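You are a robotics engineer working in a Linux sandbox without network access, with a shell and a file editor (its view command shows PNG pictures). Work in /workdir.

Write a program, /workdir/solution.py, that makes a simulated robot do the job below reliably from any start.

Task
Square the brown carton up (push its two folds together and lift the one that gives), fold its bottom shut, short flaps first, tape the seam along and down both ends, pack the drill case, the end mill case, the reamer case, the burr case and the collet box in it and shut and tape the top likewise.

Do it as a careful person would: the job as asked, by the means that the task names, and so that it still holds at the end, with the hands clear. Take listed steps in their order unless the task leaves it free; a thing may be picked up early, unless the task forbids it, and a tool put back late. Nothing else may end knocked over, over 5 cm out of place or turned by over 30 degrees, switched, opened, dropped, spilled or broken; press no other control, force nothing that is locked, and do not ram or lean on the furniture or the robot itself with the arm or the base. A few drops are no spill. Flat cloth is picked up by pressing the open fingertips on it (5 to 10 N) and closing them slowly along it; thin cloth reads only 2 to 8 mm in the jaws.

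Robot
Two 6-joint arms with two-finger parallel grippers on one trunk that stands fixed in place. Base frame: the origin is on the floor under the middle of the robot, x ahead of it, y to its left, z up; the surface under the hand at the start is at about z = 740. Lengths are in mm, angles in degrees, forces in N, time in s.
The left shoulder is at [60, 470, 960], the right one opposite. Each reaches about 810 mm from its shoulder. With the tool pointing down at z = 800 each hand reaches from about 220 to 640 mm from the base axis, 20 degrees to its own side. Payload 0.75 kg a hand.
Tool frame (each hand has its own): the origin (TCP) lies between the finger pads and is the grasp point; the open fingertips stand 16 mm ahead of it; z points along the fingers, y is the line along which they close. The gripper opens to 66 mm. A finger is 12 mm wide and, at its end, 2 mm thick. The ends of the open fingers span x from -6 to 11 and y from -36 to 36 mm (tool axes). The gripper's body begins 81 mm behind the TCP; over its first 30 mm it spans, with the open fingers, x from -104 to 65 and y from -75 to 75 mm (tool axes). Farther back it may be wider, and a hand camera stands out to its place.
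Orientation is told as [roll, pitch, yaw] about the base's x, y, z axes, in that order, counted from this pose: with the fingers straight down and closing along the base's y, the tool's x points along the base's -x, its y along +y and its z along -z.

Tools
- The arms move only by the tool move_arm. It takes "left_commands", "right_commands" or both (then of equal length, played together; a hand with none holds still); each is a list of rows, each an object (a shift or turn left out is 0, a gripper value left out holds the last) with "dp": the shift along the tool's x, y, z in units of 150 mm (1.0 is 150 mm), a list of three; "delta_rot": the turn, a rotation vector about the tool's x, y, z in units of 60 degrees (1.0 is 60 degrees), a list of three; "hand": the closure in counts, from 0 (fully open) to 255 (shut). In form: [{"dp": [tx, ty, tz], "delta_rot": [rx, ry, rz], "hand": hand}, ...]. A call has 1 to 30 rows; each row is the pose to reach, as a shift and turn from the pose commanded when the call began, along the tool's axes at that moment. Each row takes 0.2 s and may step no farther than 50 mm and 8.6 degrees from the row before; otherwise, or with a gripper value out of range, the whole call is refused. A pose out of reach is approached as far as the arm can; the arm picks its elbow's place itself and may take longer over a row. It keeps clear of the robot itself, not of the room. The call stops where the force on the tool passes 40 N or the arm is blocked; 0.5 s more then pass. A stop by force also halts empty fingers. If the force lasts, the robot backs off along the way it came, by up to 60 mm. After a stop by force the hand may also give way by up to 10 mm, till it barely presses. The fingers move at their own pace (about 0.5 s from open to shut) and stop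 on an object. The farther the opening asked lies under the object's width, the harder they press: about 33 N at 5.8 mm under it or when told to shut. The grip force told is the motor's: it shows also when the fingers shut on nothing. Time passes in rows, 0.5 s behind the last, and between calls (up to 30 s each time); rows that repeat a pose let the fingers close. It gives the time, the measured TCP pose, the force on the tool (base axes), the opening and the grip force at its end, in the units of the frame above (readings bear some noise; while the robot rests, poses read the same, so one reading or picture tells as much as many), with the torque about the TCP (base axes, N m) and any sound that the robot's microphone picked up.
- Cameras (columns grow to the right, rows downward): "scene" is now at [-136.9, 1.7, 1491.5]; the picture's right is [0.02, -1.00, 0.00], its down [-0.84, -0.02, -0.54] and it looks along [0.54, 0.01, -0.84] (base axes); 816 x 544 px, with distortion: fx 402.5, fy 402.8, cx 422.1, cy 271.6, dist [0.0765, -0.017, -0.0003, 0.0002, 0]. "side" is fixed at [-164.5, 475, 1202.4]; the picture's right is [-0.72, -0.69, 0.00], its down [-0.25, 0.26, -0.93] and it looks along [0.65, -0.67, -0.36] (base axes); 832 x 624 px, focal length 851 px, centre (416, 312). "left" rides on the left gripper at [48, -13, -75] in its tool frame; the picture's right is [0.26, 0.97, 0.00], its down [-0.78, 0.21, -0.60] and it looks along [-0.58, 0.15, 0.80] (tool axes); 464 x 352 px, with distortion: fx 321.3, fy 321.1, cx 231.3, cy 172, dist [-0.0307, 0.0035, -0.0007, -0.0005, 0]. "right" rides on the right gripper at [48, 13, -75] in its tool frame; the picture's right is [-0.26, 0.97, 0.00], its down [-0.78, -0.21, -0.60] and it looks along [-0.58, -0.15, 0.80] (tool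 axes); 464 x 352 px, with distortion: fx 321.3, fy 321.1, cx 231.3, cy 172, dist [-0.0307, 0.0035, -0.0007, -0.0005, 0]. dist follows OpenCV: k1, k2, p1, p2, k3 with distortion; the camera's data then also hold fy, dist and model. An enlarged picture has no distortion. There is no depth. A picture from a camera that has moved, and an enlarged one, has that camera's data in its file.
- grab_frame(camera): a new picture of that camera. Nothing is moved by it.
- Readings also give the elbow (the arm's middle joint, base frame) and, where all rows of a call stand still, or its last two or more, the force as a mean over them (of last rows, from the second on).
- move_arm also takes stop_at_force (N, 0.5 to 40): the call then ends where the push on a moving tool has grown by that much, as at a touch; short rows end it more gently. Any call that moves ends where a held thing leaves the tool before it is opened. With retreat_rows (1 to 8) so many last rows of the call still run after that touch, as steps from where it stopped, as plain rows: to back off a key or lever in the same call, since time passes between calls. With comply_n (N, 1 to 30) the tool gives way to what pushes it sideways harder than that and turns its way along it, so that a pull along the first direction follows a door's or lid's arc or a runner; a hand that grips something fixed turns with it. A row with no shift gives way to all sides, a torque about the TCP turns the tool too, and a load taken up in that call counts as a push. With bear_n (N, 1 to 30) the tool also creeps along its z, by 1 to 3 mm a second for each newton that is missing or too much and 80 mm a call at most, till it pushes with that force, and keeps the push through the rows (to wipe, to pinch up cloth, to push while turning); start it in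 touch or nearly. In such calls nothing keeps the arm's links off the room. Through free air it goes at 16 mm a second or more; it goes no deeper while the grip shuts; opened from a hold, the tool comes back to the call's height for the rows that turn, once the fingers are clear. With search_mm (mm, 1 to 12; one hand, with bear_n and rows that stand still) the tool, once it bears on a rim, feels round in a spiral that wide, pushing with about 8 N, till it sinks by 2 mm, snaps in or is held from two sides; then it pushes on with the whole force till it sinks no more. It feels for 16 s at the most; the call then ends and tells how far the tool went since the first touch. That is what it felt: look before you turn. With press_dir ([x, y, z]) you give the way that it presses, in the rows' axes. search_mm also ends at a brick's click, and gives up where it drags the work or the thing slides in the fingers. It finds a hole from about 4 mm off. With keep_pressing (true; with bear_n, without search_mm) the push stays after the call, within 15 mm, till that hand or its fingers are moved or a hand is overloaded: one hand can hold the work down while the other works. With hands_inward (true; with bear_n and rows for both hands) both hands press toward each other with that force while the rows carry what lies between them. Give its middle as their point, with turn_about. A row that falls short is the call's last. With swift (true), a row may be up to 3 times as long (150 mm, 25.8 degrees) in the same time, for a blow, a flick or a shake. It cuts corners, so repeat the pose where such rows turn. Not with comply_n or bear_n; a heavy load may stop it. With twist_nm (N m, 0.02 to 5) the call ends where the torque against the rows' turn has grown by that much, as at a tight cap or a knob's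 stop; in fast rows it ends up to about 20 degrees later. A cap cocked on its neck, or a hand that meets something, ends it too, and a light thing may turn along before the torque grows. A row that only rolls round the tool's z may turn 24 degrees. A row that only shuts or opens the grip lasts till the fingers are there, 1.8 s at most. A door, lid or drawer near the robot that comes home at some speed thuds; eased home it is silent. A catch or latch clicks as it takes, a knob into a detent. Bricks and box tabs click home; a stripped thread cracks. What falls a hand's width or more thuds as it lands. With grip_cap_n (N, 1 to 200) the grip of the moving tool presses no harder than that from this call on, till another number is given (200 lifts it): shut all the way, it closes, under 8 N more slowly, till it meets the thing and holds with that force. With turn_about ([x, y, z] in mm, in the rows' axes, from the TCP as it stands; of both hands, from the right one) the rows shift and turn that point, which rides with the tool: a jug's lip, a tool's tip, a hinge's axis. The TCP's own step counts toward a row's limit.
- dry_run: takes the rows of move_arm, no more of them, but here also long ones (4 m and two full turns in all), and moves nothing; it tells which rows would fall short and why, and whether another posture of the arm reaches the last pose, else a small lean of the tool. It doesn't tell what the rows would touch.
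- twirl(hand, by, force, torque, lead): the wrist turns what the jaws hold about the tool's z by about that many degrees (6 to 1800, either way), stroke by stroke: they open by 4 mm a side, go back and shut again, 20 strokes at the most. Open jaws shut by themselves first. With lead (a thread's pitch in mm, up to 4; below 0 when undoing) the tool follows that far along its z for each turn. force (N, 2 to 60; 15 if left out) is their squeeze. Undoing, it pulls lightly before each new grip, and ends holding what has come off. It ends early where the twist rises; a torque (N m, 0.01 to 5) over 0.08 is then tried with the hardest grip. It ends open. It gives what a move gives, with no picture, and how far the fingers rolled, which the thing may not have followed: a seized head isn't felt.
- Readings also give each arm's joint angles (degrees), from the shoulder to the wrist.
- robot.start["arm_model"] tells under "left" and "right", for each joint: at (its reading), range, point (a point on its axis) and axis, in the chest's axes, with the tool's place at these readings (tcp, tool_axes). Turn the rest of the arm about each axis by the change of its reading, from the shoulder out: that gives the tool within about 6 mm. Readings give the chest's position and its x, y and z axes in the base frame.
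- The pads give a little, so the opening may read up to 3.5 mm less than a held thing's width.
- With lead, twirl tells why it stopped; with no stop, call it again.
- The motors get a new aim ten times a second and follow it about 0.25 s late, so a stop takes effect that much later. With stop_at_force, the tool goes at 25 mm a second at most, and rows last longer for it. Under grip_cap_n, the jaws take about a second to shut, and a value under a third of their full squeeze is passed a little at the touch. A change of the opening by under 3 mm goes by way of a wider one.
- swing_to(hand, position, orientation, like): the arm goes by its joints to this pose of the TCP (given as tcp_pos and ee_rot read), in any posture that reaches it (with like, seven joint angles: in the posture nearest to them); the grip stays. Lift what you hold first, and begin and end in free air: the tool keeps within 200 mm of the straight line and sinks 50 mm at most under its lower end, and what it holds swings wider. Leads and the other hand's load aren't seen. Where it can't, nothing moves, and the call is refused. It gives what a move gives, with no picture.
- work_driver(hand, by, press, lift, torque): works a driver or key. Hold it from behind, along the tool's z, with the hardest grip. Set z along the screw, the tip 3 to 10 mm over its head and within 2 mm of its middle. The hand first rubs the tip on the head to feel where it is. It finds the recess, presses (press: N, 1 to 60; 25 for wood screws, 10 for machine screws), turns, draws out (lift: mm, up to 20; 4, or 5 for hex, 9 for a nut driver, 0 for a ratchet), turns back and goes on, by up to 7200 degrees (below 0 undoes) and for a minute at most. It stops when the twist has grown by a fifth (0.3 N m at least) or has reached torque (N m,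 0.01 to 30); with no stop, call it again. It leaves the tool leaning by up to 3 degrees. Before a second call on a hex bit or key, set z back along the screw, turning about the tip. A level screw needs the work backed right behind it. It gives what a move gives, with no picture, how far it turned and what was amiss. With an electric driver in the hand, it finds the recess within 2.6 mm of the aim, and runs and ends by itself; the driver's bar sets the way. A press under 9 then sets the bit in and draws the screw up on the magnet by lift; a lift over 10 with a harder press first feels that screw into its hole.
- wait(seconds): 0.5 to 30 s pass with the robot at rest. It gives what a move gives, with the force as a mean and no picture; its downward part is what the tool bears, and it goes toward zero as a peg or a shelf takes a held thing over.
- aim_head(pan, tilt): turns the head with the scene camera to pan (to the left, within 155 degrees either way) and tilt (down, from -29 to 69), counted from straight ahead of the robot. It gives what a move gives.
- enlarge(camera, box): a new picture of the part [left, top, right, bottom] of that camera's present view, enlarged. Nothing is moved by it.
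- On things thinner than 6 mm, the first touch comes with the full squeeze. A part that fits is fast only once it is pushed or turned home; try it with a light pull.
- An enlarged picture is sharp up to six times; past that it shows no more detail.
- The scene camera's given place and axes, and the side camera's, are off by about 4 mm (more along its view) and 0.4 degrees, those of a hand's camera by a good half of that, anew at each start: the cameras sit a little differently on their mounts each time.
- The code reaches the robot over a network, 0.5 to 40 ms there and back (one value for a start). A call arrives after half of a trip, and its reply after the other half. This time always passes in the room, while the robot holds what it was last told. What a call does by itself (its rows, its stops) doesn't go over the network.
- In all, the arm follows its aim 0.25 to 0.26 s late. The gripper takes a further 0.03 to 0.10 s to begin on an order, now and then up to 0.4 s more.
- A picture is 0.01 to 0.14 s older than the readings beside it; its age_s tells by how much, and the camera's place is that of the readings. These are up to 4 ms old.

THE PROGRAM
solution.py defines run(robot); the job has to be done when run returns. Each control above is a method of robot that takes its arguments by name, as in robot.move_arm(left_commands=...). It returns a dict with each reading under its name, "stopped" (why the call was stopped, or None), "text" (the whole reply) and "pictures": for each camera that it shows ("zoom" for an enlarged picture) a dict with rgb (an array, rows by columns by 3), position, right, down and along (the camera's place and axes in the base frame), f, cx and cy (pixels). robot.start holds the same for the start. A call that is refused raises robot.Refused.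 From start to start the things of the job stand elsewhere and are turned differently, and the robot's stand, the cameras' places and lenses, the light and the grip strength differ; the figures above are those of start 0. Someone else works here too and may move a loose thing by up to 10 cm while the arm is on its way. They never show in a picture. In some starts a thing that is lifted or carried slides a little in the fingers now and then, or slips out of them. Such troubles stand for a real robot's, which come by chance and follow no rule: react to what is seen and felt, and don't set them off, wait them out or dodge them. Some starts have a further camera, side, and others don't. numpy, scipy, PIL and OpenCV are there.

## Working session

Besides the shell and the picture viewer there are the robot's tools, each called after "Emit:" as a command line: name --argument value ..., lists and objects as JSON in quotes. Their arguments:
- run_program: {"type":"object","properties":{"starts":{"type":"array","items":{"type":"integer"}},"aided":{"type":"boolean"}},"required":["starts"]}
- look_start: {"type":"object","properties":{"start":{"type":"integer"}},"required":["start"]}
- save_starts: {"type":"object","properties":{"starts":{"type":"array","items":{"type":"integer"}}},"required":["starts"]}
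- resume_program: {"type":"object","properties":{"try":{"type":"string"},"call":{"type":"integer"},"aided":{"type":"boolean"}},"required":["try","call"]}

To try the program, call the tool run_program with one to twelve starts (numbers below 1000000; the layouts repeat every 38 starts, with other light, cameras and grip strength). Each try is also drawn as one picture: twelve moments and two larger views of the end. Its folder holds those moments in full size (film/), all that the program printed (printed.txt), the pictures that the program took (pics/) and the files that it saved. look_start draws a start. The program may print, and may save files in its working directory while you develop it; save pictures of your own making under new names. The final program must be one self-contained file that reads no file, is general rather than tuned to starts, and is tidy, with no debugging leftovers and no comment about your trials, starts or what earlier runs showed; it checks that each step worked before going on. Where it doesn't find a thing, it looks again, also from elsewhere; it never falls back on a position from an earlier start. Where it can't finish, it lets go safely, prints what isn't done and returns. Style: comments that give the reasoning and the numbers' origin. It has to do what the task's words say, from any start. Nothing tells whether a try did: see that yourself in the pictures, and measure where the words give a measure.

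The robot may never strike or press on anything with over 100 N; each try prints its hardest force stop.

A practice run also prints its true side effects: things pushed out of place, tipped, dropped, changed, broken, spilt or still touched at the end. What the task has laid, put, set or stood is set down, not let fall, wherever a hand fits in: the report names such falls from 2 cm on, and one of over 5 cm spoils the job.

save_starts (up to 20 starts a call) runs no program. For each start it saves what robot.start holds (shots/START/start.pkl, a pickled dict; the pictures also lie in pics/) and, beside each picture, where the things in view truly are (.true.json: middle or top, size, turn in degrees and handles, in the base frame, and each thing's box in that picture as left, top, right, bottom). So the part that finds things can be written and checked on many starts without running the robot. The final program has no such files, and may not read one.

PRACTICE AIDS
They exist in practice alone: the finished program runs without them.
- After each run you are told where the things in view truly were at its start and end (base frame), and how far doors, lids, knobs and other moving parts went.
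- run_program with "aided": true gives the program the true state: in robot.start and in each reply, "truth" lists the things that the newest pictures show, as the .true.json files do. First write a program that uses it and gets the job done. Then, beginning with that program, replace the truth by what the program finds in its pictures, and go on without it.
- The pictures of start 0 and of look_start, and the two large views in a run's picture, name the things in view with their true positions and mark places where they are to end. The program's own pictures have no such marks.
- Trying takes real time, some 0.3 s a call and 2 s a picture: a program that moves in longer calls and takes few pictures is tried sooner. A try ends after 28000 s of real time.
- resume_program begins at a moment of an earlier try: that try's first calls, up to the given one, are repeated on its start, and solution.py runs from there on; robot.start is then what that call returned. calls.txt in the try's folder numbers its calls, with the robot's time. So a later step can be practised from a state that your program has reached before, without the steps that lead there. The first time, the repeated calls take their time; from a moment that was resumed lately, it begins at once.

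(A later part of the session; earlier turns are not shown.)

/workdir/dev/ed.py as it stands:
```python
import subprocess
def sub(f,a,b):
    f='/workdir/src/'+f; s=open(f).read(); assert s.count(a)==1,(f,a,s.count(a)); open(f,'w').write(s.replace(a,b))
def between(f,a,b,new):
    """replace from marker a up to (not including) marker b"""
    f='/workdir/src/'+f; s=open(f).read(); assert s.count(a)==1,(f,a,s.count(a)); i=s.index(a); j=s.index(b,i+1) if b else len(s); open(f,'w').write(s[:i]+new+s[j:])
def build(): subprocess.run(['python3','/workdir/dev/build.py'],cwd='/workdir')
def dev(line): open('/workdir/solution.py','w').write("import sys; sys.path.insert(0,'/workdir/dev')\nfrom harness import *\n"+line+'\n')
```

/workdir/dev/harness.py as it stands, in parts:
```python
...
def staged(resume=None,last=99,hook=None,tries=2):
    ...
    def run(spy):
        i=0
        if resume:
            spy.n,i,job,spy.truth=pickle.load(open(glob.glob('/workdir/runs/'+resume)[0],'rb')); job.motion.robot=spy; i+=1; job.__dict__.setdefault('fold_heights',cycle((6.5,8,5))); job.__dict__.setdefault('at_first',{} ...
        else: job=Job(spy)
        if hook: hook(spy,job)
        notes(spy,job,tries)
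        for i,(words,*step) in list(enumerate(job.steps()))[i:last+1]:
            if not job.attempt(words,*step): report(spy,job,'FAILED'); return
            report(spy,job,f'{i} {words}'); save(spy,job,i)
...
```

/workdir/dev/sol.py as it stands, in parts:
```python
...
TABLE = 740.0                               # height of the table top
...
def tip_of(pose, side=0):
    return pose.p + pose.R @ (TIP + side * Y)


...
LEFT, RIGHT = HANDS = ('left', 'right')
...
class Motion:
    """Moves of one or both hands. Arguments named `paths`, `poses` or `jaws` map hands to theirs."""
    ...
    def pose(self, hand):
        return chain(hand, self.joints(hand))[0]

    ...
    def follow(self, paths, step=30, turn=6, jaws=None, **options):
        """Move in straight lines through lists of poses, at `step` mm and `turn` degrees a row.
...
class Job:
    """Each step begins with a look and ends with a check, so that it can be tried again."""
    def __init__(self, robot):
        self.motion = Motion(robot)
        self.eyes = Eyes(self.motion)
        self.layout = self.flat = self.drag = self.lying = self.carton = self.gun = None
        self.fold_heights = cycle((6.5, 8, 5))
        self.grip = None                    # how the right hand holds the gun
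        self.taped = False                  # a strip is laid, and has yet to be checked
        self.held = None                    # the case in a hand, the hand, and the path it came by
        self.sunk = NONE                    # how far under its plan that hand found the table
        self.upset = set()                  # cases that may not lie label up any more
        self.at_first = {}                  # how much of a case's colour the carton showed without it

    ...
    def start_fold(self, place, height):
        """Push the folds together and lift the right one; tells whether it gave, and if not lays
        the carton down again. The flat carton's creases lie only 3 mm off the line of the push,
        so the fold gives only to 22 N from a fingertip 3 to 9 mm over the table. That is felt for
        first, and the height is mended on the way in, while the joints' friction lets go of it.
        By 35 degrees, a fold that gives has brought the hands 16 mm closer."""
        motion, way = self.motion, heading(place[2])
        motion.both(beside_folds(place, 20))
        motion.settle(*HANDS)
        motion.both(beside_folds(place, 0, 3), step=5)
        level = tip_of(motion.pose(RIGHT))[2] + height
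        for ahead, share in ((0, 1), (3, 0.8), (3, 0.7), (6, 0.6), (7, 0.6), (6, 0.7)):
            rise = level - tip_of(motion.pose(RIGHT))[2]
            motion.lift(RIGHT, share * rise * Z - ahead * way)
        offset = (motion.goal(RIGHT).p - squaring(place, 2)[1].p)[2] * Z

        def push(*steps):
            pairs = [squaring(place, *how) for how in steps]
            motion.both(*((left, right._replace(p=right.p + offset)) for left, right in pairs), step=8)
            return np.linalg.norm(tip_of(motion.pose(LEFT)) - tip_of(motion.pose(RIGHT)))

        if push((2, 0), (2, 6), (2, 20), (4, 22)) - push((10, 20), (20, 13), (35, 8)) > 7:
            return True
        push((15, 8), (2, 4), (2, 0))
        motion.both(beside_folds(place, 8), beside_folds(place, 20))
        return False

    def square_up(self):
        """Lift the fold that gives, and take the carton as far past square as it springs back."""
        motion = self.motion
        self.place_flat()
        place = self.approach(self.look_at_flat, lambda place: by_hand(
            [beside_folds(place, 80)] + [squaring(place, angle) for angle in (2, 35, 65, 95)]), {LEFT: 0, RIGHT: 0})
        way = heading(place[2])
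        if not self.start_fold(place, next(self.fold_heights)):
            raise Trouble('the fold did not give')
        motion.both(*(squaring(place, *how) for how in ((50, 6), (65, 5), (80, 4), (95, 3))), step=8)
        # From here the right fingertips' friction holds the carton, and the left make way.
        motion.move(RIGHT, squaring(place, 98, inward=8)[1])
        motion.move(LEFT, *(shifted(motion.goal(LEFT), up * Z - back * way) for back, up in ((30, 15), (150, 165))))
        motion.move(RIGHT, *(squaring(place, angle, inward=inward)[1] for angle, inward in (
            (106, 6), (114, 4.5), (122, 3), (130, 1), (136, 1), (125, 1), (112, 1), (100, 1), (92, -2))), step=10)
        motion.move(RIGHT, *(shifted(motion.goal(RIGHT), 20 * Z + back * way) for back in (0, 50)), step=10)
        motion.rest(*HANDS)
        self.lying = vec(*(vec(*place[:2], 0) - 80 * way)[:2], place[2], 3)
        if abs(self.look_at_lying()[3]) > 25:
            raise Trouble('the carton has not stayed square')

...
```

Emit:
resume_program --try "runs/121_start191" --call 150 --aided true

```text
start 191: the program ran to its end; ended at 396 s after 38 calls; force stops 0; side effects: none; picture: runs/124_start191/film.png
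truly, at the start (base frame, mm): brown carton middle [460.0, -188.0, 742.0], turned -76.0 degrees; drill case middle [316.0, -6.0, 751.0], turned 39.0 degrees; brown carton inside top [419.0, -199.0, 818.0], turned -76.0 degrees; end mill case middle [331.0, 156.0, 752.0], turned 160.0 degrees; reamer case middle [609.0, -37.0, 753.0], turned -107.0 degrees; burr case middle [479.0, 86.0, 750.0], turned 76.0 degrees; collet box middle [573.0, 118.0, 764.0], turned 172.0 degrees; brown carton back bottom flap middle [414.0, -355.0, 751.0], turned to 0.0 degrees (shut 90.0, open 0.0); brown carton back wall middle [497.0, -333.0, 751.0], turned to 178.0 degrees (shut 90.0, open 0.0); brown carton right bottom flap middle [424.0, -378.0, 744.0], turned to -0.0 degrees (shut 90.0, open 0.0); brown carton front bottom flap middle [376.0, -210.0, 742.0], turned to 0.0 degrees (shut 90.0, open 0.0); brown carton left bottom flap middle [374.0, -184.0, 748.0], turned to 0.0 degrees (shut 90.0, open 0.0); brown carton left wall middle [453.0, -164.0, 748.0], turned to 2.0 degrees (shut 90.0, open 0.0); brown carton back top flap middle [581.0, -312.0, 751.0], turned to 0.0 degrees (shut 90.0, open 0.0); brown carton right top flap middle [583.0, -337.0, 744.0], turned to -0.0 degrees (shut 90.0, open 0.0); blue tape gun middle [466.0, -519.0, 769.0], turned 26.0 degrees
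truly, at the end (base frame, mm): brown carton middle [410.0, -50.0, 742.0], turned -85.0 degrees; drill case middle [316.0, 254.0, 751.0], turned -91.0 degrees; brown carton inside top [368.0, -54.0, 818.0], turned -85.0 degrees; end mill case middle [553.0, 261.0, 752.0], turned -90.0 degrees; reamer case middle [565.0, -742.0, 753.0], turned -88.0 degrees; burr case middle [462.0, 275.0, 750.0], turned -88.0 degrees; collet box middle [510.0, 174.0, 764.0], turned -92.0 degrees; blue tape gun middle [466.0, -519.0, 769.0], turned 26.0 degrees; brown carton back wall middle [414.0, -88.0, 890.0], turned to 104.9 degrees (shut 90.0, open 0.0); brown carton back top flap middle [499.0, -80.0, 890.0], turned to 0.0 degrees (shut 90.0, open 0.0)
truly, parts that move: brown carton back bottom flap turns from 90 (shut) to 0 (open) degrees: 0 at the start, 0 to 0 on the way, 0 at the end; brown carton back wall turns from 90 (shut) to 0 (open) degrees: 178 at the start, 81.3 to 178 on the way, 104.9 at the end; brown carton right bottom flap turns from 90 (shut) to 0 (open) degrees: -0 at the start, -0 to -0 on the way, 0 at the end; brown carton front bottom flap turns from 90 (shut) to 0 (open) degrees: 0 at the start, 0 to 0.1 on the way, 0.1 at the end; brown carton left bottom flap turns from 90 (shut) to 0 (open) degrees: 0 at the start, 0 to 0 on the way, 0 at the end; brown carton left wall turns from 90 (shut) to 0 (open) degrees: 2 at the start, 2 to 98.7 on the way, 75.1 at the end; brown carton back top flap turns from 90 (shut) to 0 (open) degrees: 0 at the start, 0 to 0 on the way, 0 at the end; brown carton right top flap turns from 90 (shut) to 0 (open) degrees: -0 at the start, -0 to -0 on the way, -0 at the end
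```

```bash
cd /workdir/dev; cut -c1-220 ../runs/124_start191/log.txt | head -40
```

```text
[168] th None None None tips [-189.    -0.5   23. ] [187.7   0.3  23.4] lag [ 0.5 -1.  -1. ] [-0.3 -0.3 -1.4] 0
[169] th None None None tips [-189.7   -1.1   19.4] [188.   -1.8  19. ] lag [ 1.2 -1.6  2.6] [1.6 0.1 3. ] 0
[170] th None None None tips [-191.5   -2.2    0.3] [188.   -1.9   2.7] lag [ 2.3 -3.1  1.7] [ 1.8  0.1 -0.7] 3
[171] th None None None tips [-191.4   -2.3    0.3] [188.4  -2.    3.6] lag [ 2.4 -3.   1.6] [1.9 0.5 4.9] 0
[172] th None None None tips [-191.4   -2.3    0.3] [187.   -3.1   6.6] lag [ 2.4 -3.   1.6] [2.7 2.2 6.4] 0
[173] th None None None tips [-191.4   -2.3    0.3] [184.6  -4.7   9.3] lag [ 2.4 -3.   1.6] [4.2 2.9 5.6] 0
[174] th None None None tips [-190.8   -1.9    0.8] [178.4  -3.2   9.9] lag [ 1.9 -2.5  1.1] [2.8 2.6 5. ] 0
[175] th None None None tips [-190.9   -2.2    0. ] [171.2  -2.1  11. ] lag [ 2.2 -2.6  2. ] [1.8 2.4 3.5] 0
[176] th None None None tips [-190.9   -2.2    0. ] [164.4  -0.8  11.9] lag [ 2.2 -2.6  2. ] [0.7 1.5 1.3] 0
[178] th 2.7 [-16.4   1.7   7.2] -87 tips [-188.4    0.6   -0.5] [161.   -1.9  13.8] lag [-0.6 -0.3  1.5] [ 1.7 -0.4  4.8] 22
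[180] th 34.8 [-28.7   3.2  46.5] -86 tips [-187.6    0.4    0.3] [135.9   1.3  91.7] lag [-0.5  0.4  0.7] [-1.3  1.   2.4] 8
  [180] fold gave True 6.5
== [188] 2 square the carton up t=395 cpu=4 heard 
    [410.0, -50.0, 742.0] -85.0 0 btf=0 bw=104.9
    true [411.8 -69.  815.9] yaw -85.1 up [ 1.   0.1 -0. ] th 75.1 | seen [410.2 -70.8 -85.6  12.2]
```

```bash
cd /workdir/dev; python3 - <<'EOF'
from ed import *
sub('g_job.py',"cycle((6.5, 8, 5))","cycle((5.5, 4, 7))")
sub('g_job.py','''        self.fold_heights = cycle((5.5, 4, 7))
''','''        self.heights = cycle((5.5, 4, 7))   # of the fingertip on the right fold, attempt by attempt
''')
sub('g_job.py',"next(self.fold_heights)","next(self.heights)")
sub('g_job.py',"first, and the height is mended on the way in, while the joints' friction lets go of it.","first, and the height is mended on the way in, since a joint that sticks makes it drift.")
build()
s=open('harness.py').read()
s=s.replace("setdefault('fold_heights',cycle((6.5,8,5)))","setdefault('heights',cycle((5.5,4,7)))")
s+='''
def foldtips(spy,job):
    """no extra calls: only prints the right tip's height after each call of start_fold"""
    g=Job.start_fold
    def sf(self,place,*a):
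        m=job.motion; follow=Motion.follow; zs=[]
        def f(s,paths,**k):
            follow(s,paths,**k); zs.append(tip_of(m.pose(RIGHT))[2]-TABLE)
        Motion.follow=f
        try: return g(self,place,*a)
        finally: Motion.follow=follow; print('  FOLDTIPS',place,np.array(zs[2:]))
    Job.start_fold=sf
'''
open('harness.py','w').write(s)
dev("run=staged(None,99,foldtips,5)")
EOF
mkdir -p ../bak/125; cp ../src/*.py ../bak/125/; awk 'length>120' sol.py | wc -l
(timeout 2000 python3 simc.py 1 2 3 121_start191 121_start192 121_start194 121_start196 121_start198 121_start206 121_start207 121_start208 121_start210 121_start220 > simc4.txt 2>&1 &)
```

```text
0
```

Emit:
run_program --starts '[229,248,175,176,177,178,179,180,181,183,184,185]' --aided true

```text
start 229: the program ran to its end; ended at 1379 s after 675 calls; force stops 0; side effects: none; picture: runs/125_start229/film.png
truly, at the start (base frame, mm): brown carton middle [460.0, -188.0, 742.0], turned -76.0 degrees; drill case middle [316.0, -6.0, 751.0], turned 39.0 degrees; brown carton inside top [419.0, -199.0, 818.0], turned -76.0 degrees; end mill case middle [331.0, 156.0, 752.0], turned 160.0 degrees; reamer case middle [609.0, -37.0, 753.0], turned -107.0 degrees; burr case middle [479.0, 86.0, 750.0], turned 76.0 degrees; collet box middle [573.0, 118.0, 764.0], turned 172.0 degrees; brown carton back bottom flap middle [414.0, -355.0, 751.0], turned to 0.0 degrees (shut 90.0, open 0.0); brown carton front bottom flap middle [376.0, -210.0, 742.0], turned to 0.0 degrees (shut 90.0, open 0.0); brown carton left bottom flap middle [374.0, -184.0, 748.0], turned to 0.0 degrees (shut 90.0, open 0.0); brown carton right bottom flap middle [424.0, -378.0, 744.0], turned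 to -0.0 degrees (shut 90.0, open 0.0); brown carton back wall middle [497.0, -333.0, 751.0], turned to 178.0 degrees (shut 90.0, open 0.0); brown carton left wall middle [453.0, -164.0, 748.0], turned to 2.0 degrees (shut 90.0, open 0.0); brown carton back top flap middle [581.0, -312.0, 751.0], turned to 0.0 degrees (shut 90.0, open 0.0); blue tape gun middle [466.0, -519.0, 769.0], turned 26.0 degrees; brown carton left top flap middle [533.0, -143.0, 748.0], turned to 0.0 degrees (shut 90.0, open 0.0)
truly, at the end (base frame, mm): brown carton middle [448.0, -41.0, 790.0], turned -39.0 degrees; drill case middle [446.0, -136.0, 758.0], turned -133.0 degrees; brown carton inside top [400.0, -100.0, 748.0], turned -39.0 degrees; end mill case middle [360.0, -64.0, 759.0], turned -123.0 degrees; reamer case middle [409.0, -95.0, 756.0], turned -131.0 degrees; burr case middle [383.0, -116.0, 779.0], turned -128.0 degrees; collet box middle [431.0, -62.0, 793.0], turned 50.0 degrees; blue tape gun middle [470.0, -511.0, 769.0], turned 26.0 degrees; brown carton back top flap middle [377.0, -131.0, 838.0], turned to 90.1 degrees (shut 90.0, open 0.0); brown carton right top flap middle [449.0, -142.0, 834.0], turned to 90.0 degrees (shut 90.0, open 0.0); brown carton back wall middle [352.0, -161.0, 790.0], turned to 90.7 degrees (shut 90.0, open 0.0); brown carton right wall middle [479.0, -166.0, 790.0], turned to 89.3 degrees (shut 90.0, open 0.0)
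truly, parts that move: brown carton back bottom flap turns from 90 (shut) to 0 (open) degrees: 0 at the start, -1.5 to 90.6 on the way, 90 at the end; brown carton front bottom flap turns from 90 (shut) to 0 (open) degrees: 0 at the start, 0 to 90.6 on the way, 90 at the end; brown carton left bottom flap turns from 90 (shut) to 0 (open) degrees: 0 at the start, 0 to 160 on the way, 89.7 at the end; brown carton right bottom flap turns from 90 (shut) to 0 (open) degrees: -0 at the start, -0 to 162.7 on the way, 89.7 at the end; brown carton back wall turns from 90 (shut) to 0 (open) degrees: 178 at the start, 80.7 to 178 on the way, 90.7 at the end; brown carton left wall turns from 90 (shut) to 0 (open) degrees: 2 at the start, 2 to 99.3 on the way, 89.3 at the end; brown carton back top flap turns from 90 (shut) to 0 (open) degrees: 0 at the start, -127.3 to 90.3 on the way, 90.1 at the end; brown carton left top flap turns from 90 (shut) to 0 (open) degrees: 0 at the start, 0 to 145.2 on the way, 90 at the end

start 248: the program ran to its end; ended at 1301 s after 636 calls; force stops 0; side effects: none; picture: runs/125_start248/film.png
truly, at the start (base frame, mm): brown carton middle [437.0, -156.0, 742.0], turned -130.0 degrees; drill case middle [482.0, 215.0, 751.0], turned 62.0 degrees; brown carton inside top [405.0, -129.0, 818.0], turned -130.0 degrees; end mill case middle [334.0, 293.0, 752.0], turned 94.0 degrees; reamer case middle [476.0, 65.0, 753.0], turned -154.0 degrees; burr case middle [322.0, 144.0, 750.0], turned -131.0 degrees; collet box middle [603.0, 226.0, 764.0], turned 64.0 degrees; brown carton back bottom flap middle [274.0, -215.0, 751.0], turned to 0.0 degrees (shut 90.0, open 0.0); brown carton front bottom flap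 middle [371.0, -100.0, 742.0], turned to 0.0 degrees (shut 90.0, open 0.0); brown carton left bottom flap middle [390.0, -84.0, 748.0], turned to 0.0 degrees (shut 90.0, open 0.0); brown carton back wall middle [340.0, -271.0, 751.0], turned to 178.0 degrees (shut 90.0, open 0.0); brown carton right bottom flap middle [261.0, -237.0, 744.0], turned to -0.0 degrees (shut 90.0, open 0.0); brown carton left wall middle [453.0, -137.0, 748.0], turned to 2.0 degrees (shut 90.0, open 0.0); brown carton back top flap middle [406.0, -326.0, 751.0], turned to 0.0 degrees (shut 90.0, open 0.0); brown carton left top flap middle [516.0, -190.0, 748.0], turned to 0.0 degrees (shut 90.0, open 0.0); brown carton front top flap middle [503.0, -211.0, 742.0], turned to 0.0 degrees (shut 90.0, open 0.0)
truly, at the end (base frame, mm): brown carton middle [446.0, -36.0, 790.0], turned -38.0 degrees; drill case middle [441.0, -124.0, 758.0], turned -129.0 degrees; brown carton inside top [398.0, -96.0, 748.0], turned -38.0 degrees; end mill case middle [359.0, -57.0, 759.0], turned 52.0 degrees; reamer case middle [398.0, -95.0, 756.0], turned 53.0 degrees; burr case middle [383.0, -116.0, 779.0], turned 53.0 degrees; collet box middle [424.0, -62.0, 793.0], turned 142.0 degrees; blue tape gun middle [451.0, -517.0, 769.0], turned 15.0 degrees; brown carton back top flap middle [375.0, -127.0, 838.0], turned to 90.1 degrees (shut 90.0, open 0.0); brown carton right top flap middle [448.0, -136.0, 834.0], turned to 90.0 degrees (shut 90.0, open 0.0); brown carton back wall middle [351.0, -157.0, 790.0], turned to 90.4 degrees (shut 90.0, open 0.0); brown carton right wall middle [478.0, -159.0, 790.0], turned to 89.6 degrees (shut 90.0, open 0.0)
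truly, parts that move: brown carton back bottom flap turns from 90 (shut) to 0 (open) degrees: 0 at the start, -1.5 to 90.5 on the way, 90 at the end; brown carton front bottom flap turns from 90 (shut) to 0 (open) degrees: 0 at the start, -0.1 to 90.5 on the way, 90 at the end; brown carton left bottom flap turns from 90 (shut) to 0 (open) degrees: 0 at the start, 0 to 158.9 on the way, 89.7 at the end; brown carton back wall turns from 90 (shut) to 0 (open) degrees: 178 at the start, 82 to 178 on the way, 90.4 at the end; brown carton right bottom flap turns from 90 (shut) to 0 (open) degrees: -0 at the start, -0 to 160.6 on the way, 89.7 at the end; brown carton left wall turns from 90 (shut) to 0 (open) degrees: 2 at the start, 2 to 98 on the way, 89.6 at the end; brown carton back top flap turns from 90 (shut) to 0 (open) degrees: 0 at the start, -126 to 90.3 on the way, 90.1 at the end; brown carton left top flap turns from 90 (shut) to 0 (open) degrees: 0 at the start, 0 to 145.1 on the way, 90 at the end

start 175: the program ran to its end; ended at 1317 s after 632 calls; force stops 0; side effects: none; picture: runs/125_start175/film.png
truly, at the start (base frame, mm): brown carton middle [482.0, -287.0, 742.0], turned -72.0 degrees; drill case middle [466.0, 29.0, 751.0], turned 31.0 degrees; brown carton inside top [442.0, -300.0, 818.0], turned -72.0 degrees; end mill case middle [332.0, 48.0, 752.0], turned -160.0 degrees; reamer case middle [633.0, -132.0, 753.0], turned -72.0 degrees; burr case middle [388.0, 155.0, 750.0], turned 149.0 degrees; collet box middle [432.0, -60.0, 764.0], turned -11.0 degrees; brown carton left bottom flap middle [396.0, -289.0, 748.0], turned to 0.0 degrees (shut 90.0, open 0.0); brown carton front bottom flap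 middle [400.0, -314.0, 742.0], turned to 0.0 degrees (shut 90.0, open 0.0); brown carton left wall middle [475.0, -263.0, 748.0], turned to 2.0 degrees (shut 90.0, open 0.0); brown carton back bottom flap middle [446.0, -456.0, 751.0], turned to 0.0 degrees (shut 90.0, open 0.0); brown carton left top flap middle [553.0, -238.0, 748.0], turned to 0.0 degrees (shut 90.0, open 0.0); brown carton back wall middle [528.0, -430.0, 751.0], turned to 178.0 degrees (shut 90.0, open 0.0); brown carton right bottom flap middle [457.0, -479.0, 744.0], turned to -0.0 degrees (shut 90.0, open 0.0); brown carton front top flap middle [565.0, -261.0, 742.0], turned to 0.0 degrees (shut 90.0, open 0.0); brown carton right wall middle [536.0, -454.0, 744.0], turned to 2.0 degrees (shut 90.0, open 0.0)
truly, at the end (base frame, mm): brown carton middle [456.0, -39.0, 790.0], turned -39.0 degrees; drill case middle [457.0, -131.0, 758.0], turned -129.0 degrees; brown carton inside top [407.0, -98.0, 748.0], turned -39.0 degrees; end mill case middle [368.0, -61.0, 759.0], turned 53.0 degrees; reamer case middle [416.0, -97.0, 756.0], turned 52.0 degrees; burr case middle [391.0, -114.0, 779.0], turned -127.0 degrees; collet box middle [437.0, -61.0, 793.0], turned -128.0 degrees; brown carton back top flap middle [384.0, -129.0, 838.0], turned to 90.1 degrees (shut 90.0, open 0.0); brown carton right top flap middle [457.0, -139.0, 834.0], turned to 90.0 degrees (shut 90.0, open 0.0); brown carton back wall middle [360.0, -159.0, 790.0], turned to 90.7 degrees (shut 90.0, open 0.0); brown carton right wall middle [487.0, -163.0, 790.0], turned to 89.3 degrees (shut 90.0, open 0.0); blue tape gun middle [531.0, -654.0, 769.0], turned -7.0 degrees
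truly, parts that move: brown carton left bottom flap turns from 90 (shut) to 0 (open) degrees: 0 at the start, 0 to 162.3 on the way, 89.7 at the end; brown carton front bottom flap turns from 90 (shut) to 0 (open) degrees: 0 at the start, -0.2 to 90.6 on the way, 90 at the end; brown carton left wall turns from 90 (shut) to 0 (open) degrees: 2 at the start, 2 to 98 on the way, 89.3 at the end; brown carton back bottom flap turns from 90 (shut) to 0 (open) degrees: 0 at the start, -0.2 to 90.6 on the way, 90 at the end; brown carton left top flap turns from 90 (shut) to 0 (open) degrees: 0 at the start, 0 to 145.2 on the way, 90 at the end; brown carton back wall turns from 90 (shut) to 0 (open) degrees: 178 at the start, 82 to 178 on the way, 90.7 at the end; brown carton right bottom flap turns from 90 (shut) to 0 (open) degrees: -0 at the start, -0 to 165 on the way, 89.7 at the end; brown carton front top flap turns from 90 (shut) to 0 (open) degrees: 0 at the start, -122.8 to 90.3 on the way, 90.3 at the end

start 176: the program ran to its end; ended at 2782 s after 1600 calls; force stops 0; side effects: none; picture: runs/125_start176/film.png
truly, at the start (base frame, mm): brown carton middle [379.0, -126.0, 742.0], turned -75.0 degrees; drill case middle [471.0, 42.0, 751.0], turned 5.0 degrees; brown carton inside top [338.0, -137.0, 818.0], turned -75.0 degrees; end mill case middle [327.0, 98.0, 752.0], turned 176.0 degrees; reamer case middle [579.0, 182.0, 753.0], turned -52.0 degrees; burr case middle [572.0, 24.0, 750.0], turned -93.0 degrees; collet box middle [444.0, 195.0, 764.0], turned 63.0 degrees; brown carton left bottom flap middle [293.0, -123.0, 748.0], turned to 0.0 degrees (shut 90.0, open 0.0); brown carton left wall middle [372.0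, -101.0, 748.0], turned to 2.0 degrees (shut 90.0, open 0.0); brown carton front bottom flap middle [296.0, -148.0, 742.0], turned to 0.0 degrees (shut 90.0, open 0.0); brown carton left top flap middle [452.0, -80.0, 748.0], turned to 0.0 degrees (shut 90.0, open 0.0); brown carton front top flap middle [462.0, -103.0, 742.0], turned to 0.0 degrees (shut 90.0, open 0.0); brown carton back bottom flap middle [335.0, -293.0, 751.0], turned to 0.0 degrees (shut 90.0, open 0.0); brown carton back wall middle [418.0, -270.0, 751.0], turned to 178.0 degrees (shut 90.0, open 0.0); brown carton right bottom flap middle [345.0, -316.0, 744.0], turned to -0.0 degrees (shut 90.0, open 0.0); brown carton right wall middle [425.0, -295.0, 744.0], turned to 2.0 degrees (shut 90.0, open 0.0)
truly, at the end (base frame, mm): brown carton middle [444.0, -44.0, 790.0], turned -39.0 degrees; drill case middle [441.0, -132.0, 758.0], turned -134.0 degrees; brown carton inside top [395.0, -103.0, 748.0], turned -39.0 degrees; end mill case middle [358.0, -60.0, 759.0], turned 55.0 degrees; reamer case middle [399.0, -96.0, 756.0], turned -130.0 degrees; burr case middle [380.0, -117.0, 779.0], turned -126.0 degrees; collet box middle [428.0, -64.0, 793.0], turned 51.0 degrees; blue tape gun middle [517.0, -497.0, 769.0], turned 8.0 degrees; brown carton back top flap middle [370.0, -133.0, 838.0], turned to 90.0 degrees (shut 90.0, open 0.0); brown carton right top flap middle [444.0, -143.0, 833.0], turned to 91.6 degrees (shut 90.0, open 0.0); brown carton back wall middle [346.0, -162.0, 790.0], turned to 89.9 degrees (shut 90.0, open 0.0); brown carton right wall middle [473.0, -168.0, 790.0], turned to 90.1 degrees (shut 90.0, open 0.0)
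truly, parts that move: brown carton left bottom flap turns from 90 (shut) to 0 (open) degrees: 0 at the start, 0 to 163.1 on the way, 89.7 at the end; brown carton left wall turns from 90 (shut) to 0 (open) degrees: 2 at the start, 2 to 98.1 on the way, 90.1 at the end; brown carton front bottom flap turns from 90 (shut) to 0 (open) degrees: 0 at the start, -0.5 to 91.2 on the way, 90 at the end; brown carton left top flap turns from 90 (shut) to 0 (open) degrees: 0 at the start, 0 to 145.2 on the way, 91.3 at the end; brown carton front top flap turns from 90 (shut) to 0 (open) degrees: 0 at the start, -129.7 to 90.8 on the way, 90.4 at the end; brown carton back bottom flap turns from 90 (shut) to 0 (open) degrees: 0 at the start, -1.5 to 91.1 on the way, 90 at the end; brown carton back wall turns from 90 (shut) to 0 (open) degrees: 178 at the start, 81.9 to 178 on the way, 89.9 at the end; brown carton right bottom flap turns from 90 (shut) to 0 (open) degrees: -0 at the start, -0 to 163.7 on the way, 89.7 at the end

start 177: the program ran to its end; ended at 1404 s after 668 calls; force stops 0; side effects: none; picture: runs/125_start177/film.png
truly, at the start (base frame, mm): brown carton middle [410.0, -272.0, 742.0], turned -63.0 degrees; drill case middle [365.0, -93.0, 751.0], turned 2.0 degrees; brown carton inside top [373.0, -291.0, 818.0], turned -63.0 degrees; end mill case middle [362.0, 71.0, 752.0], turned 120.0 degrees; reamer case middle [638.0, -217.0, 753.0], turned 80.0 degrees; burr case middle [477.0, -64.0, 750.0], turned -117.0 degrees; collet box middle [502.0, 147.0, 764.0], turned 133.0 degrees; brown carton left bottom flap middle [325.0, -286.0, 748.0], turned to 0.0 degrees (shut 90.0, open 0.0); brown carton front bottom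 flap middle [333.0, -310.0, 742.0], turned to 0.0 degrees (shut 90.0, open 0.0); brown carton left wall middle [399.0, -249.0, 748.0], turned to 2.0 degrees (shut 90.0, open 0.0); brown carton back bottom flap middle [401.0, -444.0, 751.0], turned to 0.0 degrees (shut 90.0, open 0.0); brown carton back wall middle [478.0, -406.0, 751.0], turned to 178.0 degrees (shut 90.0, open 0.0); brown carton right bottom flap middle [415.0, -465.0, 744.0], turned to -0.0 degrees (shut 90.0, open 0.0); brown carton left top flap middle [473.0, -212.0, 748.0], turned to 0.0 degrees (shut 90.0, open 0.0); brown carton front top flap middle [488.0, -233.0, 742.0], turned to 0.0 degrees (shut 90.0, open 0.0); brown carton right wall middle [489.0, -428.0, 744.0], turned to 2.0 degrees (shut 90.0, open 0.0)
truly, at the end (base frame, mm): brown carton middle [447.0, -38.0, 790.0], turned -40.0 degrees; drill case middle [451.0, -124.0, 758.0], turned -128.0 degrees; brown carton inside top [397.0, -97.0, 748.0], turned -40.0 degrees; end mill case middle [370.0, -49.0, 759.0], turned -130.0 degrees; reamer case middle [405.0, -98.0, 756.0], turned -130.0 degrees; burr case middle [391.0, -116.0, 779.0], turned 50.0 degrees; collet box middle [431.0, -62.0, 793.0], turned -45.0 degrees; brown carton back top flap middle [377.0, -130.0, 838.0], turned to 89.9 degrees (shut 90.0, open 0.0); brown carton right top flap middle [447.0, -141.0, 834.0], turned to 90.0 degrees (shut 90.0, open 0.0); brown carton back wall middle [352.0, -159.0, 790.0], turned to 92.5 degrees (shut 90.0, open 0.0); brown carton right wall middle [477.0, -165.0, 790.0], turned to 87.5 degrees (shut 90.0, open 0.0)
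truly, parts that move: brown carton left bottom flap turns from 90 (shut) to 0 (open) degrees: 0 at the start, 0 to 162.3 on the way, 89.7 at the end; brown carton front bottom flap turns from 90 (shut) to 0 (open) degrees: 0 at the start, -0.3 to 90.4 on the way, 90 at the end; brown carton left wall turns from 90 (shut) to 0 (open) degrees: 2 at the start, 2 to 96.6 on the way, 87.5 at the end; brown carton back bottom flap turns from 90 (shut) to 0 (open) degrees: 0 at the start, -1.5 to 90.4 on the way, 90 at the end; brown carton back wall turns from 90 (shut) to 0 (open) degrees: 178 at the start, 83.4 to 178 on the way, 92.5 at the end; brown carton right bottom flap turns from 90 (shut) to 0 (open) degrees: -0 at the start, -0 to 160.8 on the way, 89.7 at the end; brown carton left top flap turns from 90 (shut) to 0 (open) degrees: 0 at the start, 0 to 145.1 on the way, 90 at the end; brown carton front top flap turns from 90 (shut) to 0 (open) degrees: 0 at the start, -119 to 90.3 on the way, 90.3 at the end

start 178: the program ran to its end; ended at 1701 s after 911 calls; force stops 0; side effects: none; picture: runs/125_start178/film.png
truly, at the start (base frame, mm): brown carton middle [468.0, -145.0, 742.0], turned -90.0 degrees; drill case middle [639.0, 294.0, 751.0], turned -131.0 degrees; brown carton inside top [426.0, -145.0, 818.0], turned -90.0 degrees; end mill case middle [322.0, 185.0, 752.0], turned 55.0 degrees; reamer case middle [502.0, 188.0, 753.0], turned 175.0 degrees; burr case middle [587.0, 70.0, 750.0], turned 131.0 degrees; collet box middle [451.0, 97.0, 764.0], turned -91.0 degrees; brown carton left bottom flap middle [386.0, -120.0, 748.0], turned to 0.0 degrees (shut 90.0, open 0.0); brown carton front bottom flap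 middle [382.0, -145.0, 742.0], turned to 0.0 degrees (shut 90.0, open 0.0); brown carton left wall middle [468.0, -120.0, 748.0], turned to 2.0 degrees (shut 90.0, open 0.0); brown carton back bottom flap middle [381.0, -295.0, 751.0], turned to 0.0 degrees (shut 90.0, open 0.0); brown carton right bottom flap middle [384.0, -320.0, 744.0], turned to -0.0 degrees (shut 90.0, open 0.0); brown carton left top flap middle [550.0, -121.0, 748.0], turned to 0.0 degrees (shut 90.0, open 0.0); brown carton back wall middle [467.0, -295.0, 751.0], turned to 178.0 degrees (shut 90.0, open 0.0); brown carton front top flap middle [554.0, -146.0, 742.0], turned to 0.0 degrees (shut 90.0, open 0.0); brown carton right wall middle [467.0, -320.0, 744.0], turned to 2.0 degrees (shut 90.0, open 0.0)
truly, at the end (base frame, mm): brown carton middle [452.0, -47.0, 790.0], turned -41.0 degrees; drill case middle [446.0, -134.0, 758.0], turned 48.0 degrees; brown carton inside top [402.0, -106.0, 748.0], turned -41.0 degrees; end mill case middle [365.0, -65.0, 759.0], turned 52.0 degrees; reamer case middle [412.0, -96.0, 756.0], turned -129.0 degrees; burr case middle [391.0, -119.0, 779.0], turned 47.0 degrees; collet box middle [435.0, -69.0, 793.0], turned 50.0 degrees; blue tape gun middle [451.0, -535.0, 769.0], turned 13.0 degrees; brown carton back top flap middle [380.0, -137.0, 838.0], turned to 89.7 degrees (shut 90.0, open 0.0); brown carton right top flap middle [452.0, -149.0, 834.0], turned to 90.0 degrees (shut 90.0, open 0.0); brown carton back wall middle [355.0, -166.0, 790.0], turned to 91.5 degrees (shut 90.0, open 0.0); brown carton right wall middle [481.0, -173.0, 790.0], turned to 88.5 degrees (shut 90.0, open 0.0)
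truly, parts that move: brown carton left bottom flap turns from 90 (shut) to 0 (open) degrees: 0 at the start, 0 to 163.8 on the way, 89.7 at the end; brown carton front bottom flap turns from 90 (shut) to 0 (open) degrees: 0 at the start, -0.6 to 90.5 on the way, 90 at the end; brown carton left wall turns from 90 (shut) to 0 (open) degrees: 2 at the start, 2 to 118.7 on the way, 88.5 at the end; brown carton back bottom flap turns from 90 (shut) to 0 (open) degrees: 0 at the start, -1.4 to 90.5 on the way, 90 at the end; brown carton right bottom flap turns from 90 (shut) to 0 (open) degrees: -0 at the start, -0 to 164.6 on the way, 89.7 at the end; brown carton left top flap turns from 90 (shut) to 0 (open) degrees: 0 at the start, 0 to 145.2 on the way, 90 at the end; brown carton back wall turns from 90 (shut) to 0 (open) degrees: 178 at the start, 61.3 to 178 on the way, 91.5 at the end; brown carton front top flap turns from 90 (shut) to 0 (open) degrees: 0 at the start, -132 to 90.3 on the way, 90.3 at the end

start 179: the program ran to its end; ended at 1314 s after 629 calls; force stops 0; side effects: none; picture: runs/125_start179/film.png
truly, at the start (base frame, mm): brown carton middle [494.0, -141.0, 742.0], turned -129.0 degrees; drill case middle [468.0, 291.0, 751.0], turned 106.0 degrees; brown carton inside top [461.0, -114.0, 818.0], turned -129.0 degrees; end mill case middle [385.0, 46.0, 752.0], turned 176.0 degrees; reamer case middle [549.0, 44.0, 753.0], turned 150.0 degrees; burr case middle [581.0, 160.0, 750.0], turned -120.0 degrees; collet box middle [283.0, -54.0, 764.0], turned 76.0 degrees; brown carton back bottom flap middle [332.0, -202.0, 751.0], turned to 0.0 degrees (shut 90.0, open 0.0); brown carton back wall middle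 [399.0, -257.0, 751.0], turned to 178.0 degrees (shut 90.0, open 0.0); brown carton right bottom flap middle [319.0, -224.0, 744.0], turned to -0.0 degrees (shut 90.0, open 0.0); brown carton front bottom flap middle [427.0, -86.0, 742.0], turned to 0.0 degrees (shut 90.0, open 0.0); brown carton back top flap middle [466.0, -311.0, 751.0], turned to 0.0 degrees (shut 90.0, open 0.0); brown carton left bottom flap middle [446.0, -69.0, 748.0], turned to 0.0 degrees (shut 90.0, open 0.0); brown carton left wall middle [510.0, -121.0, 748.0], turned to 2.0 degrees (shut 90.0, open 0.0); brown carton front top flap middle [560.0, -195.0, 742.0], turned to 0.0 degrees (shut 90.0, open 0.0); brown carton left top flap middle [573.0, -173.0, 748.0], turned to 0.0 degrees (shut 90.0, open 0.0)
truly, at the end (base frame, mm): brown carton middle [458.0, -38.0, 790.0], turned -39.0 degrees; drill case middle [457.0, -122.0, 758.0], turned -131.0 degrees; brown carton inside top [409.0, -97.0, 748.0], turned -39.0 degrees; end mill case middle [370.0, -59.0, 759.0], turned -129.0 degrees; reamer case middle [409.0, -95.0, 756.0], turned -128.0 degrees; burr case middle [395.0, -114.0, 779.0], turned 51.0 degrees; collet box middle [439.0, -62.0, 793.0], turned 141.0 degrees; blue tape gun middle [431.0, -575.0, 769.0], turned 11.0 degrees; brown carton back top flap middle [386.0, -128.0, 838.0], turned to 90.2 degrees (shut 90.0, open 0.0); brown carton right top flap middle [459.0, -138.0, 834.0], turned to 90.0 degrees (shut 90.0, open 0.0); brown carton back wall middle [361.0, -157.0, 790.0], turned to 90.3 degrees (shut 90.0, open 0.0); brown carton right wall middle [489.0, -162.0, 790.0], turned to 89.7 degrees (shut 90.0, open 0.0)
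truly, parts that move: brown carton back bottom flap turns from 90 (shut) to 0 (open) degrees: 0 at the start, -0.9 to 90.5 on the way, 90 at the end; brown carton back wall turns from 90 (shut) to 0 (open) degrees: 178 at the start, 83.5 to 178 on the way, 90.3 at the end; brown carton right bottom flap turns from 90 (shut) to 0 (open) degrees: -0 at the start, -0 to 162.8 on the way, 89.7 at the end; brown carton front bottom flap turns from 90 (shut) to 0 (open) degrees: 0 at the start, -0.2 to 90.5 on the way, 90 at the end; brown carton back top flap turns from 90 (shut) to 0 (open) degrees: 0 at the start, -128.4 to 90.3 on the way, 90.2 at the end; brown carton left bottom flap turns from 90 (shut) to 0 (open) degrees: 0 at the start, 0 to 160.8 on the way, 89.7 at the end; brown carton left wall turns from 90 (shut) to 0 (open) degrees: 2 at the start, 2 to 96.5 on the way, 89.7 at the end; brown carton front top flap turns from 90 (shut) to 0 (open) degrees: 0 at the start, -117.4 to 90.3 on the way, 90.3 at the end

start 180: the program ran to its end; ended at 1448 s after 698 calls; force stops 0; side effects: none; picture: runs/125_start180/film.png
truly, at the start (base frame, mm): drill case middle [409.0, -96.0, 751.0], turned -28.0 degrees; brown carton inside top [367.0, -303.0, 818.0], turned -126.0 degrees; end mill case middle [360.0, 99.0, 752.0], turned -95.0 degrees; reamer case middle [611.0, -116.0, 753.0], turned 100.0 degrees; burr case middle [477.0, 71.0, 750.0], turned 107.0 degrees; collet box middle [291.0, -50.0, 764.0], turned 26.0 degrees; brown carton back wall middle [312.0, -448.0, 751.0], turned to 178.0 degrees (shut 90.0, open 0.0); brown carton back top flap middle [381.0, -500.0, 751.0], turned to 0.0 degrees (shut 90.0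, open 0.0); brown carton right wall middle [297.0, -469.0, 744.0], turned to 2.0 degrees (shut 90.0, open 0.0); brown carton right top flap middle [363.0, -518.0, 744.0], turned to -0.0 degrees (shut 90.0, open 0.0); brown carton back bottom flap middle [243.0, -397.0, 751.0], turned to 0.0 degrees (shut 90.0, open 0.0); brown carton left bottom flap middle [350.0, -259.0, 748.0], turned to 0.0 degrees (shut 90.0, open 0.0); brown carton right bottom flap middle [231.0, -420.0, 744.0], turned to -0.0 degrees (shut 90.0, open 0.0); brown carton left wall middle [416.0, -308.0, 748.0], turned to 2.0 degrees (shut 90.0, open 0.0); brown carton front top flap middle [471.0, -379.0, 742.0], turned to 0.0 degrees (shut 90.0, open 0.0); brown carton left top flap middle [482.0, -357.0, 748.0], turned to 0.0 degrees (shut 90.0, open 0.0)
truly, at the end (base frame, mm): brown carton middle [452.0, -34.0, 790.0], turned -39.0 degrees; drill case middle [455.0, -126.0, 758.0], turned 51.0 degrees; brown carton inside top [403.0, -93.0, 748.0], turned -39.0 degrees; end mill case middle [366.0, -51.0, 759.0], turned -129.0 degrees; reamer case middle [413.0, -92.0, 756.0], turned -127.0 degrees; burr case middle [390.0, -111.0, 779.0], turned -128.0 degrees; collet box middle [433.0, -60.0, 793.0], turned 140.0 degrees; brown carton back top flap middle [384.0, -127.0, 838.0], turned to 90.1 degrees (shut 90.0, open 0.0); brown carton right top flap middle [454.0, -137.0, 834.0], turned to 90.0 degrees (shut 90.0, open 0.0); brown carton back wall middle [360.0, -157.0, 790.0], turned to 92.5 degrees (shut 90.0, open 0.0); brown carton right wall middle [484.0, -160.0, 790.0], turned to 87.5 degrees (shut 90.0, open 0.0)
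truly, parts that move: brown carton back wall turns from 90 (shut) to 0 (open) degrees: 178 at the start, 82.9 to 178 on the way, 92.5 at the end; brown carton back top flap turns from 90 (shut) to 0 (open) degrees: 0 at the start, -128.1 to 90.3 on the way, 90.1 at the end; brown carton right wall turns from 90 (shut) to 0 (open) degrees: 2 at the start, 2 to 97.1 on the way, 87.5 at the end; brown carton right top flap turns from 90 (shut) to 0 (open) degrees: -0 at the start, -0 to 148 on the way, 90 at the end; brown carton back bottom flap turns from 90 (shut) to 0 (open) degrees: 0 at the start, 0 to 90.4 on the way, 90 at the end; brown carton left bottom flap turns from 90 (shut) to 0 (open) degrees: 0 at the start, 0 to 160.2 on the way, 89.7 at the end; brown carton right bottom flap turns from 90 (shut) to 0 (open) degrees: -0 at the start, -0 to 161.3 on the way, 89.7 at the end; brown carton left wall turns from 90 (shut) to 0 (open) degrees: 2 at the start, 2 to 97.1 on the way, 87.5 at the end

start 181: the program ran to its end; ended at 1371 s after 668 calls; force stops 0; side effects: none; picture: runs/125_start181/film.png
truly, at the start (base frame, mm): brown carton middle [382.0, -247.0, 742.0], turned -58.0 degrees; drill case middle [355.0, -1.0, 751.0], turned -150.0 degrees; brown carton inside top [346.0, -269.0, 818.0], turned -58.0 degrees; end mill case middle [579.0, 192.0, 752.0], turned 93.0 degrees; reamer case middle [368.0, 128.0, 753.0], turned 159.0 degrees; burr case middle [661.0, -106.0, 750.0], turned -14.0 degrees; collet box middle [529.0, 42.0, 764.0], turned -144.0 degrees; brown carton left bottom flap middle [299.0, -269.0, 748.0], turned to 0.0 degrees (shut 90.0, open 0.0); brown carton front bottom flap middle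 [308.0, -293.0, 742.0], turned to 0.0 degrees (shut 90.0, open 0.0); brown carton left wall middle [368.0, -226.0, 748.0], turned to 2.0 degrees (shut 90.0, open 0.0); brown carton back bottom flap middle [388.0, -420.0, 751.0], turned to 0.0 degrees (shut 90.0, open 0.0); brown carton left top flap middle [438.0, -182.0, 748.0], turned to 0.0 degrees (shut 90.0, open 0.0); brown carton back wall middle [461.0, -374.0, 751.0], turned to 178.0 degrees (shut 90.0, open 0.0); brown carton front top flap middle [455.0, -201.0, 742.0], turned to 0.0 degrees (shut 90.0, open 0.0); brown carton right bottom flap middle [404.0, -439.0, 744.0], turned to -0.0 degrees (shut 90.0, open 0.0); brown carton right wall middle [474.0, -396.0, 744.0], turned to 2.0 degrees (shut 90.0, open 0.0)
truly, at the end (base frame, mm): brown carton middle [452.0, -38.0, 790.0], turned -40.0 degrees; drill case middle [448.0, -127.0, 758.0], turned 52.0 degrees; brown carton inside top [403.0, -97.0, 748.0], turned -40.0 degrees; end mill case middle [367.0, -55.0, 759.0], turned -132.0 degrees; reamer case middle [404.0, -93.0, 756.0], turned -129.0 degrees; burr case middle [393.0, -119.0, 779.0], turned -128.0 degrees; collet box middle [434.0, -64.0, 793.0], turned 48.0 degrees; brown carton back top flap middle [383.0, -130.0, 838.0], turned to 90.0 degrees (shut 90.0, open 0.0); brown carton right top flap middle [454.0, -141.0, 834.0], turned to 90.1 degrees (shut 90.0, open 0.0); blue tape gun middle [540.0, -592.0, 769.0], turned 26.0 degrees; brown carton back wall middle [358.0, -160.0, 790.0], turned to 92.2 degrees (shut 90.0, open 0.0); brown carton right wall middle [484.0, -164.0, 790.0], turned to 87.8 degrees (shut 90.0, open 0.0)
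truly, parts that move: brown carton left bottom flap turns from 90 (shut) to 0 (open) degrees: 0 at the start, 0 to 162.5 on the way, 89.7 at the end; brown carton front bottom flap turns from 90 (shut) to 0 (open) degrees: 0 at the start, -0.2 to 90.4 on the way, 90 at the end; brown carton left wall turns from 90 (shut) to 0 (open) degrees: 2 at the start, 2 to 98.1 on the way, 87.8 at the end; brown carton back bottom flap turns from 90 (shut) to 0 (open) degrees: 0 at the start, -0.3 to 90.5 on the way, 90 at the end; brown carton left top flap turns from 90 (shut) to 0 (open) degrees: 0 at the start, 0 to 145.2 on the way, 90 at the end; brown carton back wall turns from 90 (shut) to 0 (open) degrees: 178 at the start, 81.9 to 178 on the way, 92.2 at the end; brown carton front top flap turns from 90 (shut) to 0 (open) degrees: 0 at the start, -118.7 to 90.3 on the way, 90.3 at the end; brown carton right bottom flap turns from 90 (shut) to 0 (open) degrees: -0 at the start, -0 to 161.4 on the way, 89.7 at the end

start 183: the program ran to its end; ended at 1477 s after 698 calls; force stops 0; side effects: none; picture: runs/125_start183/film.png
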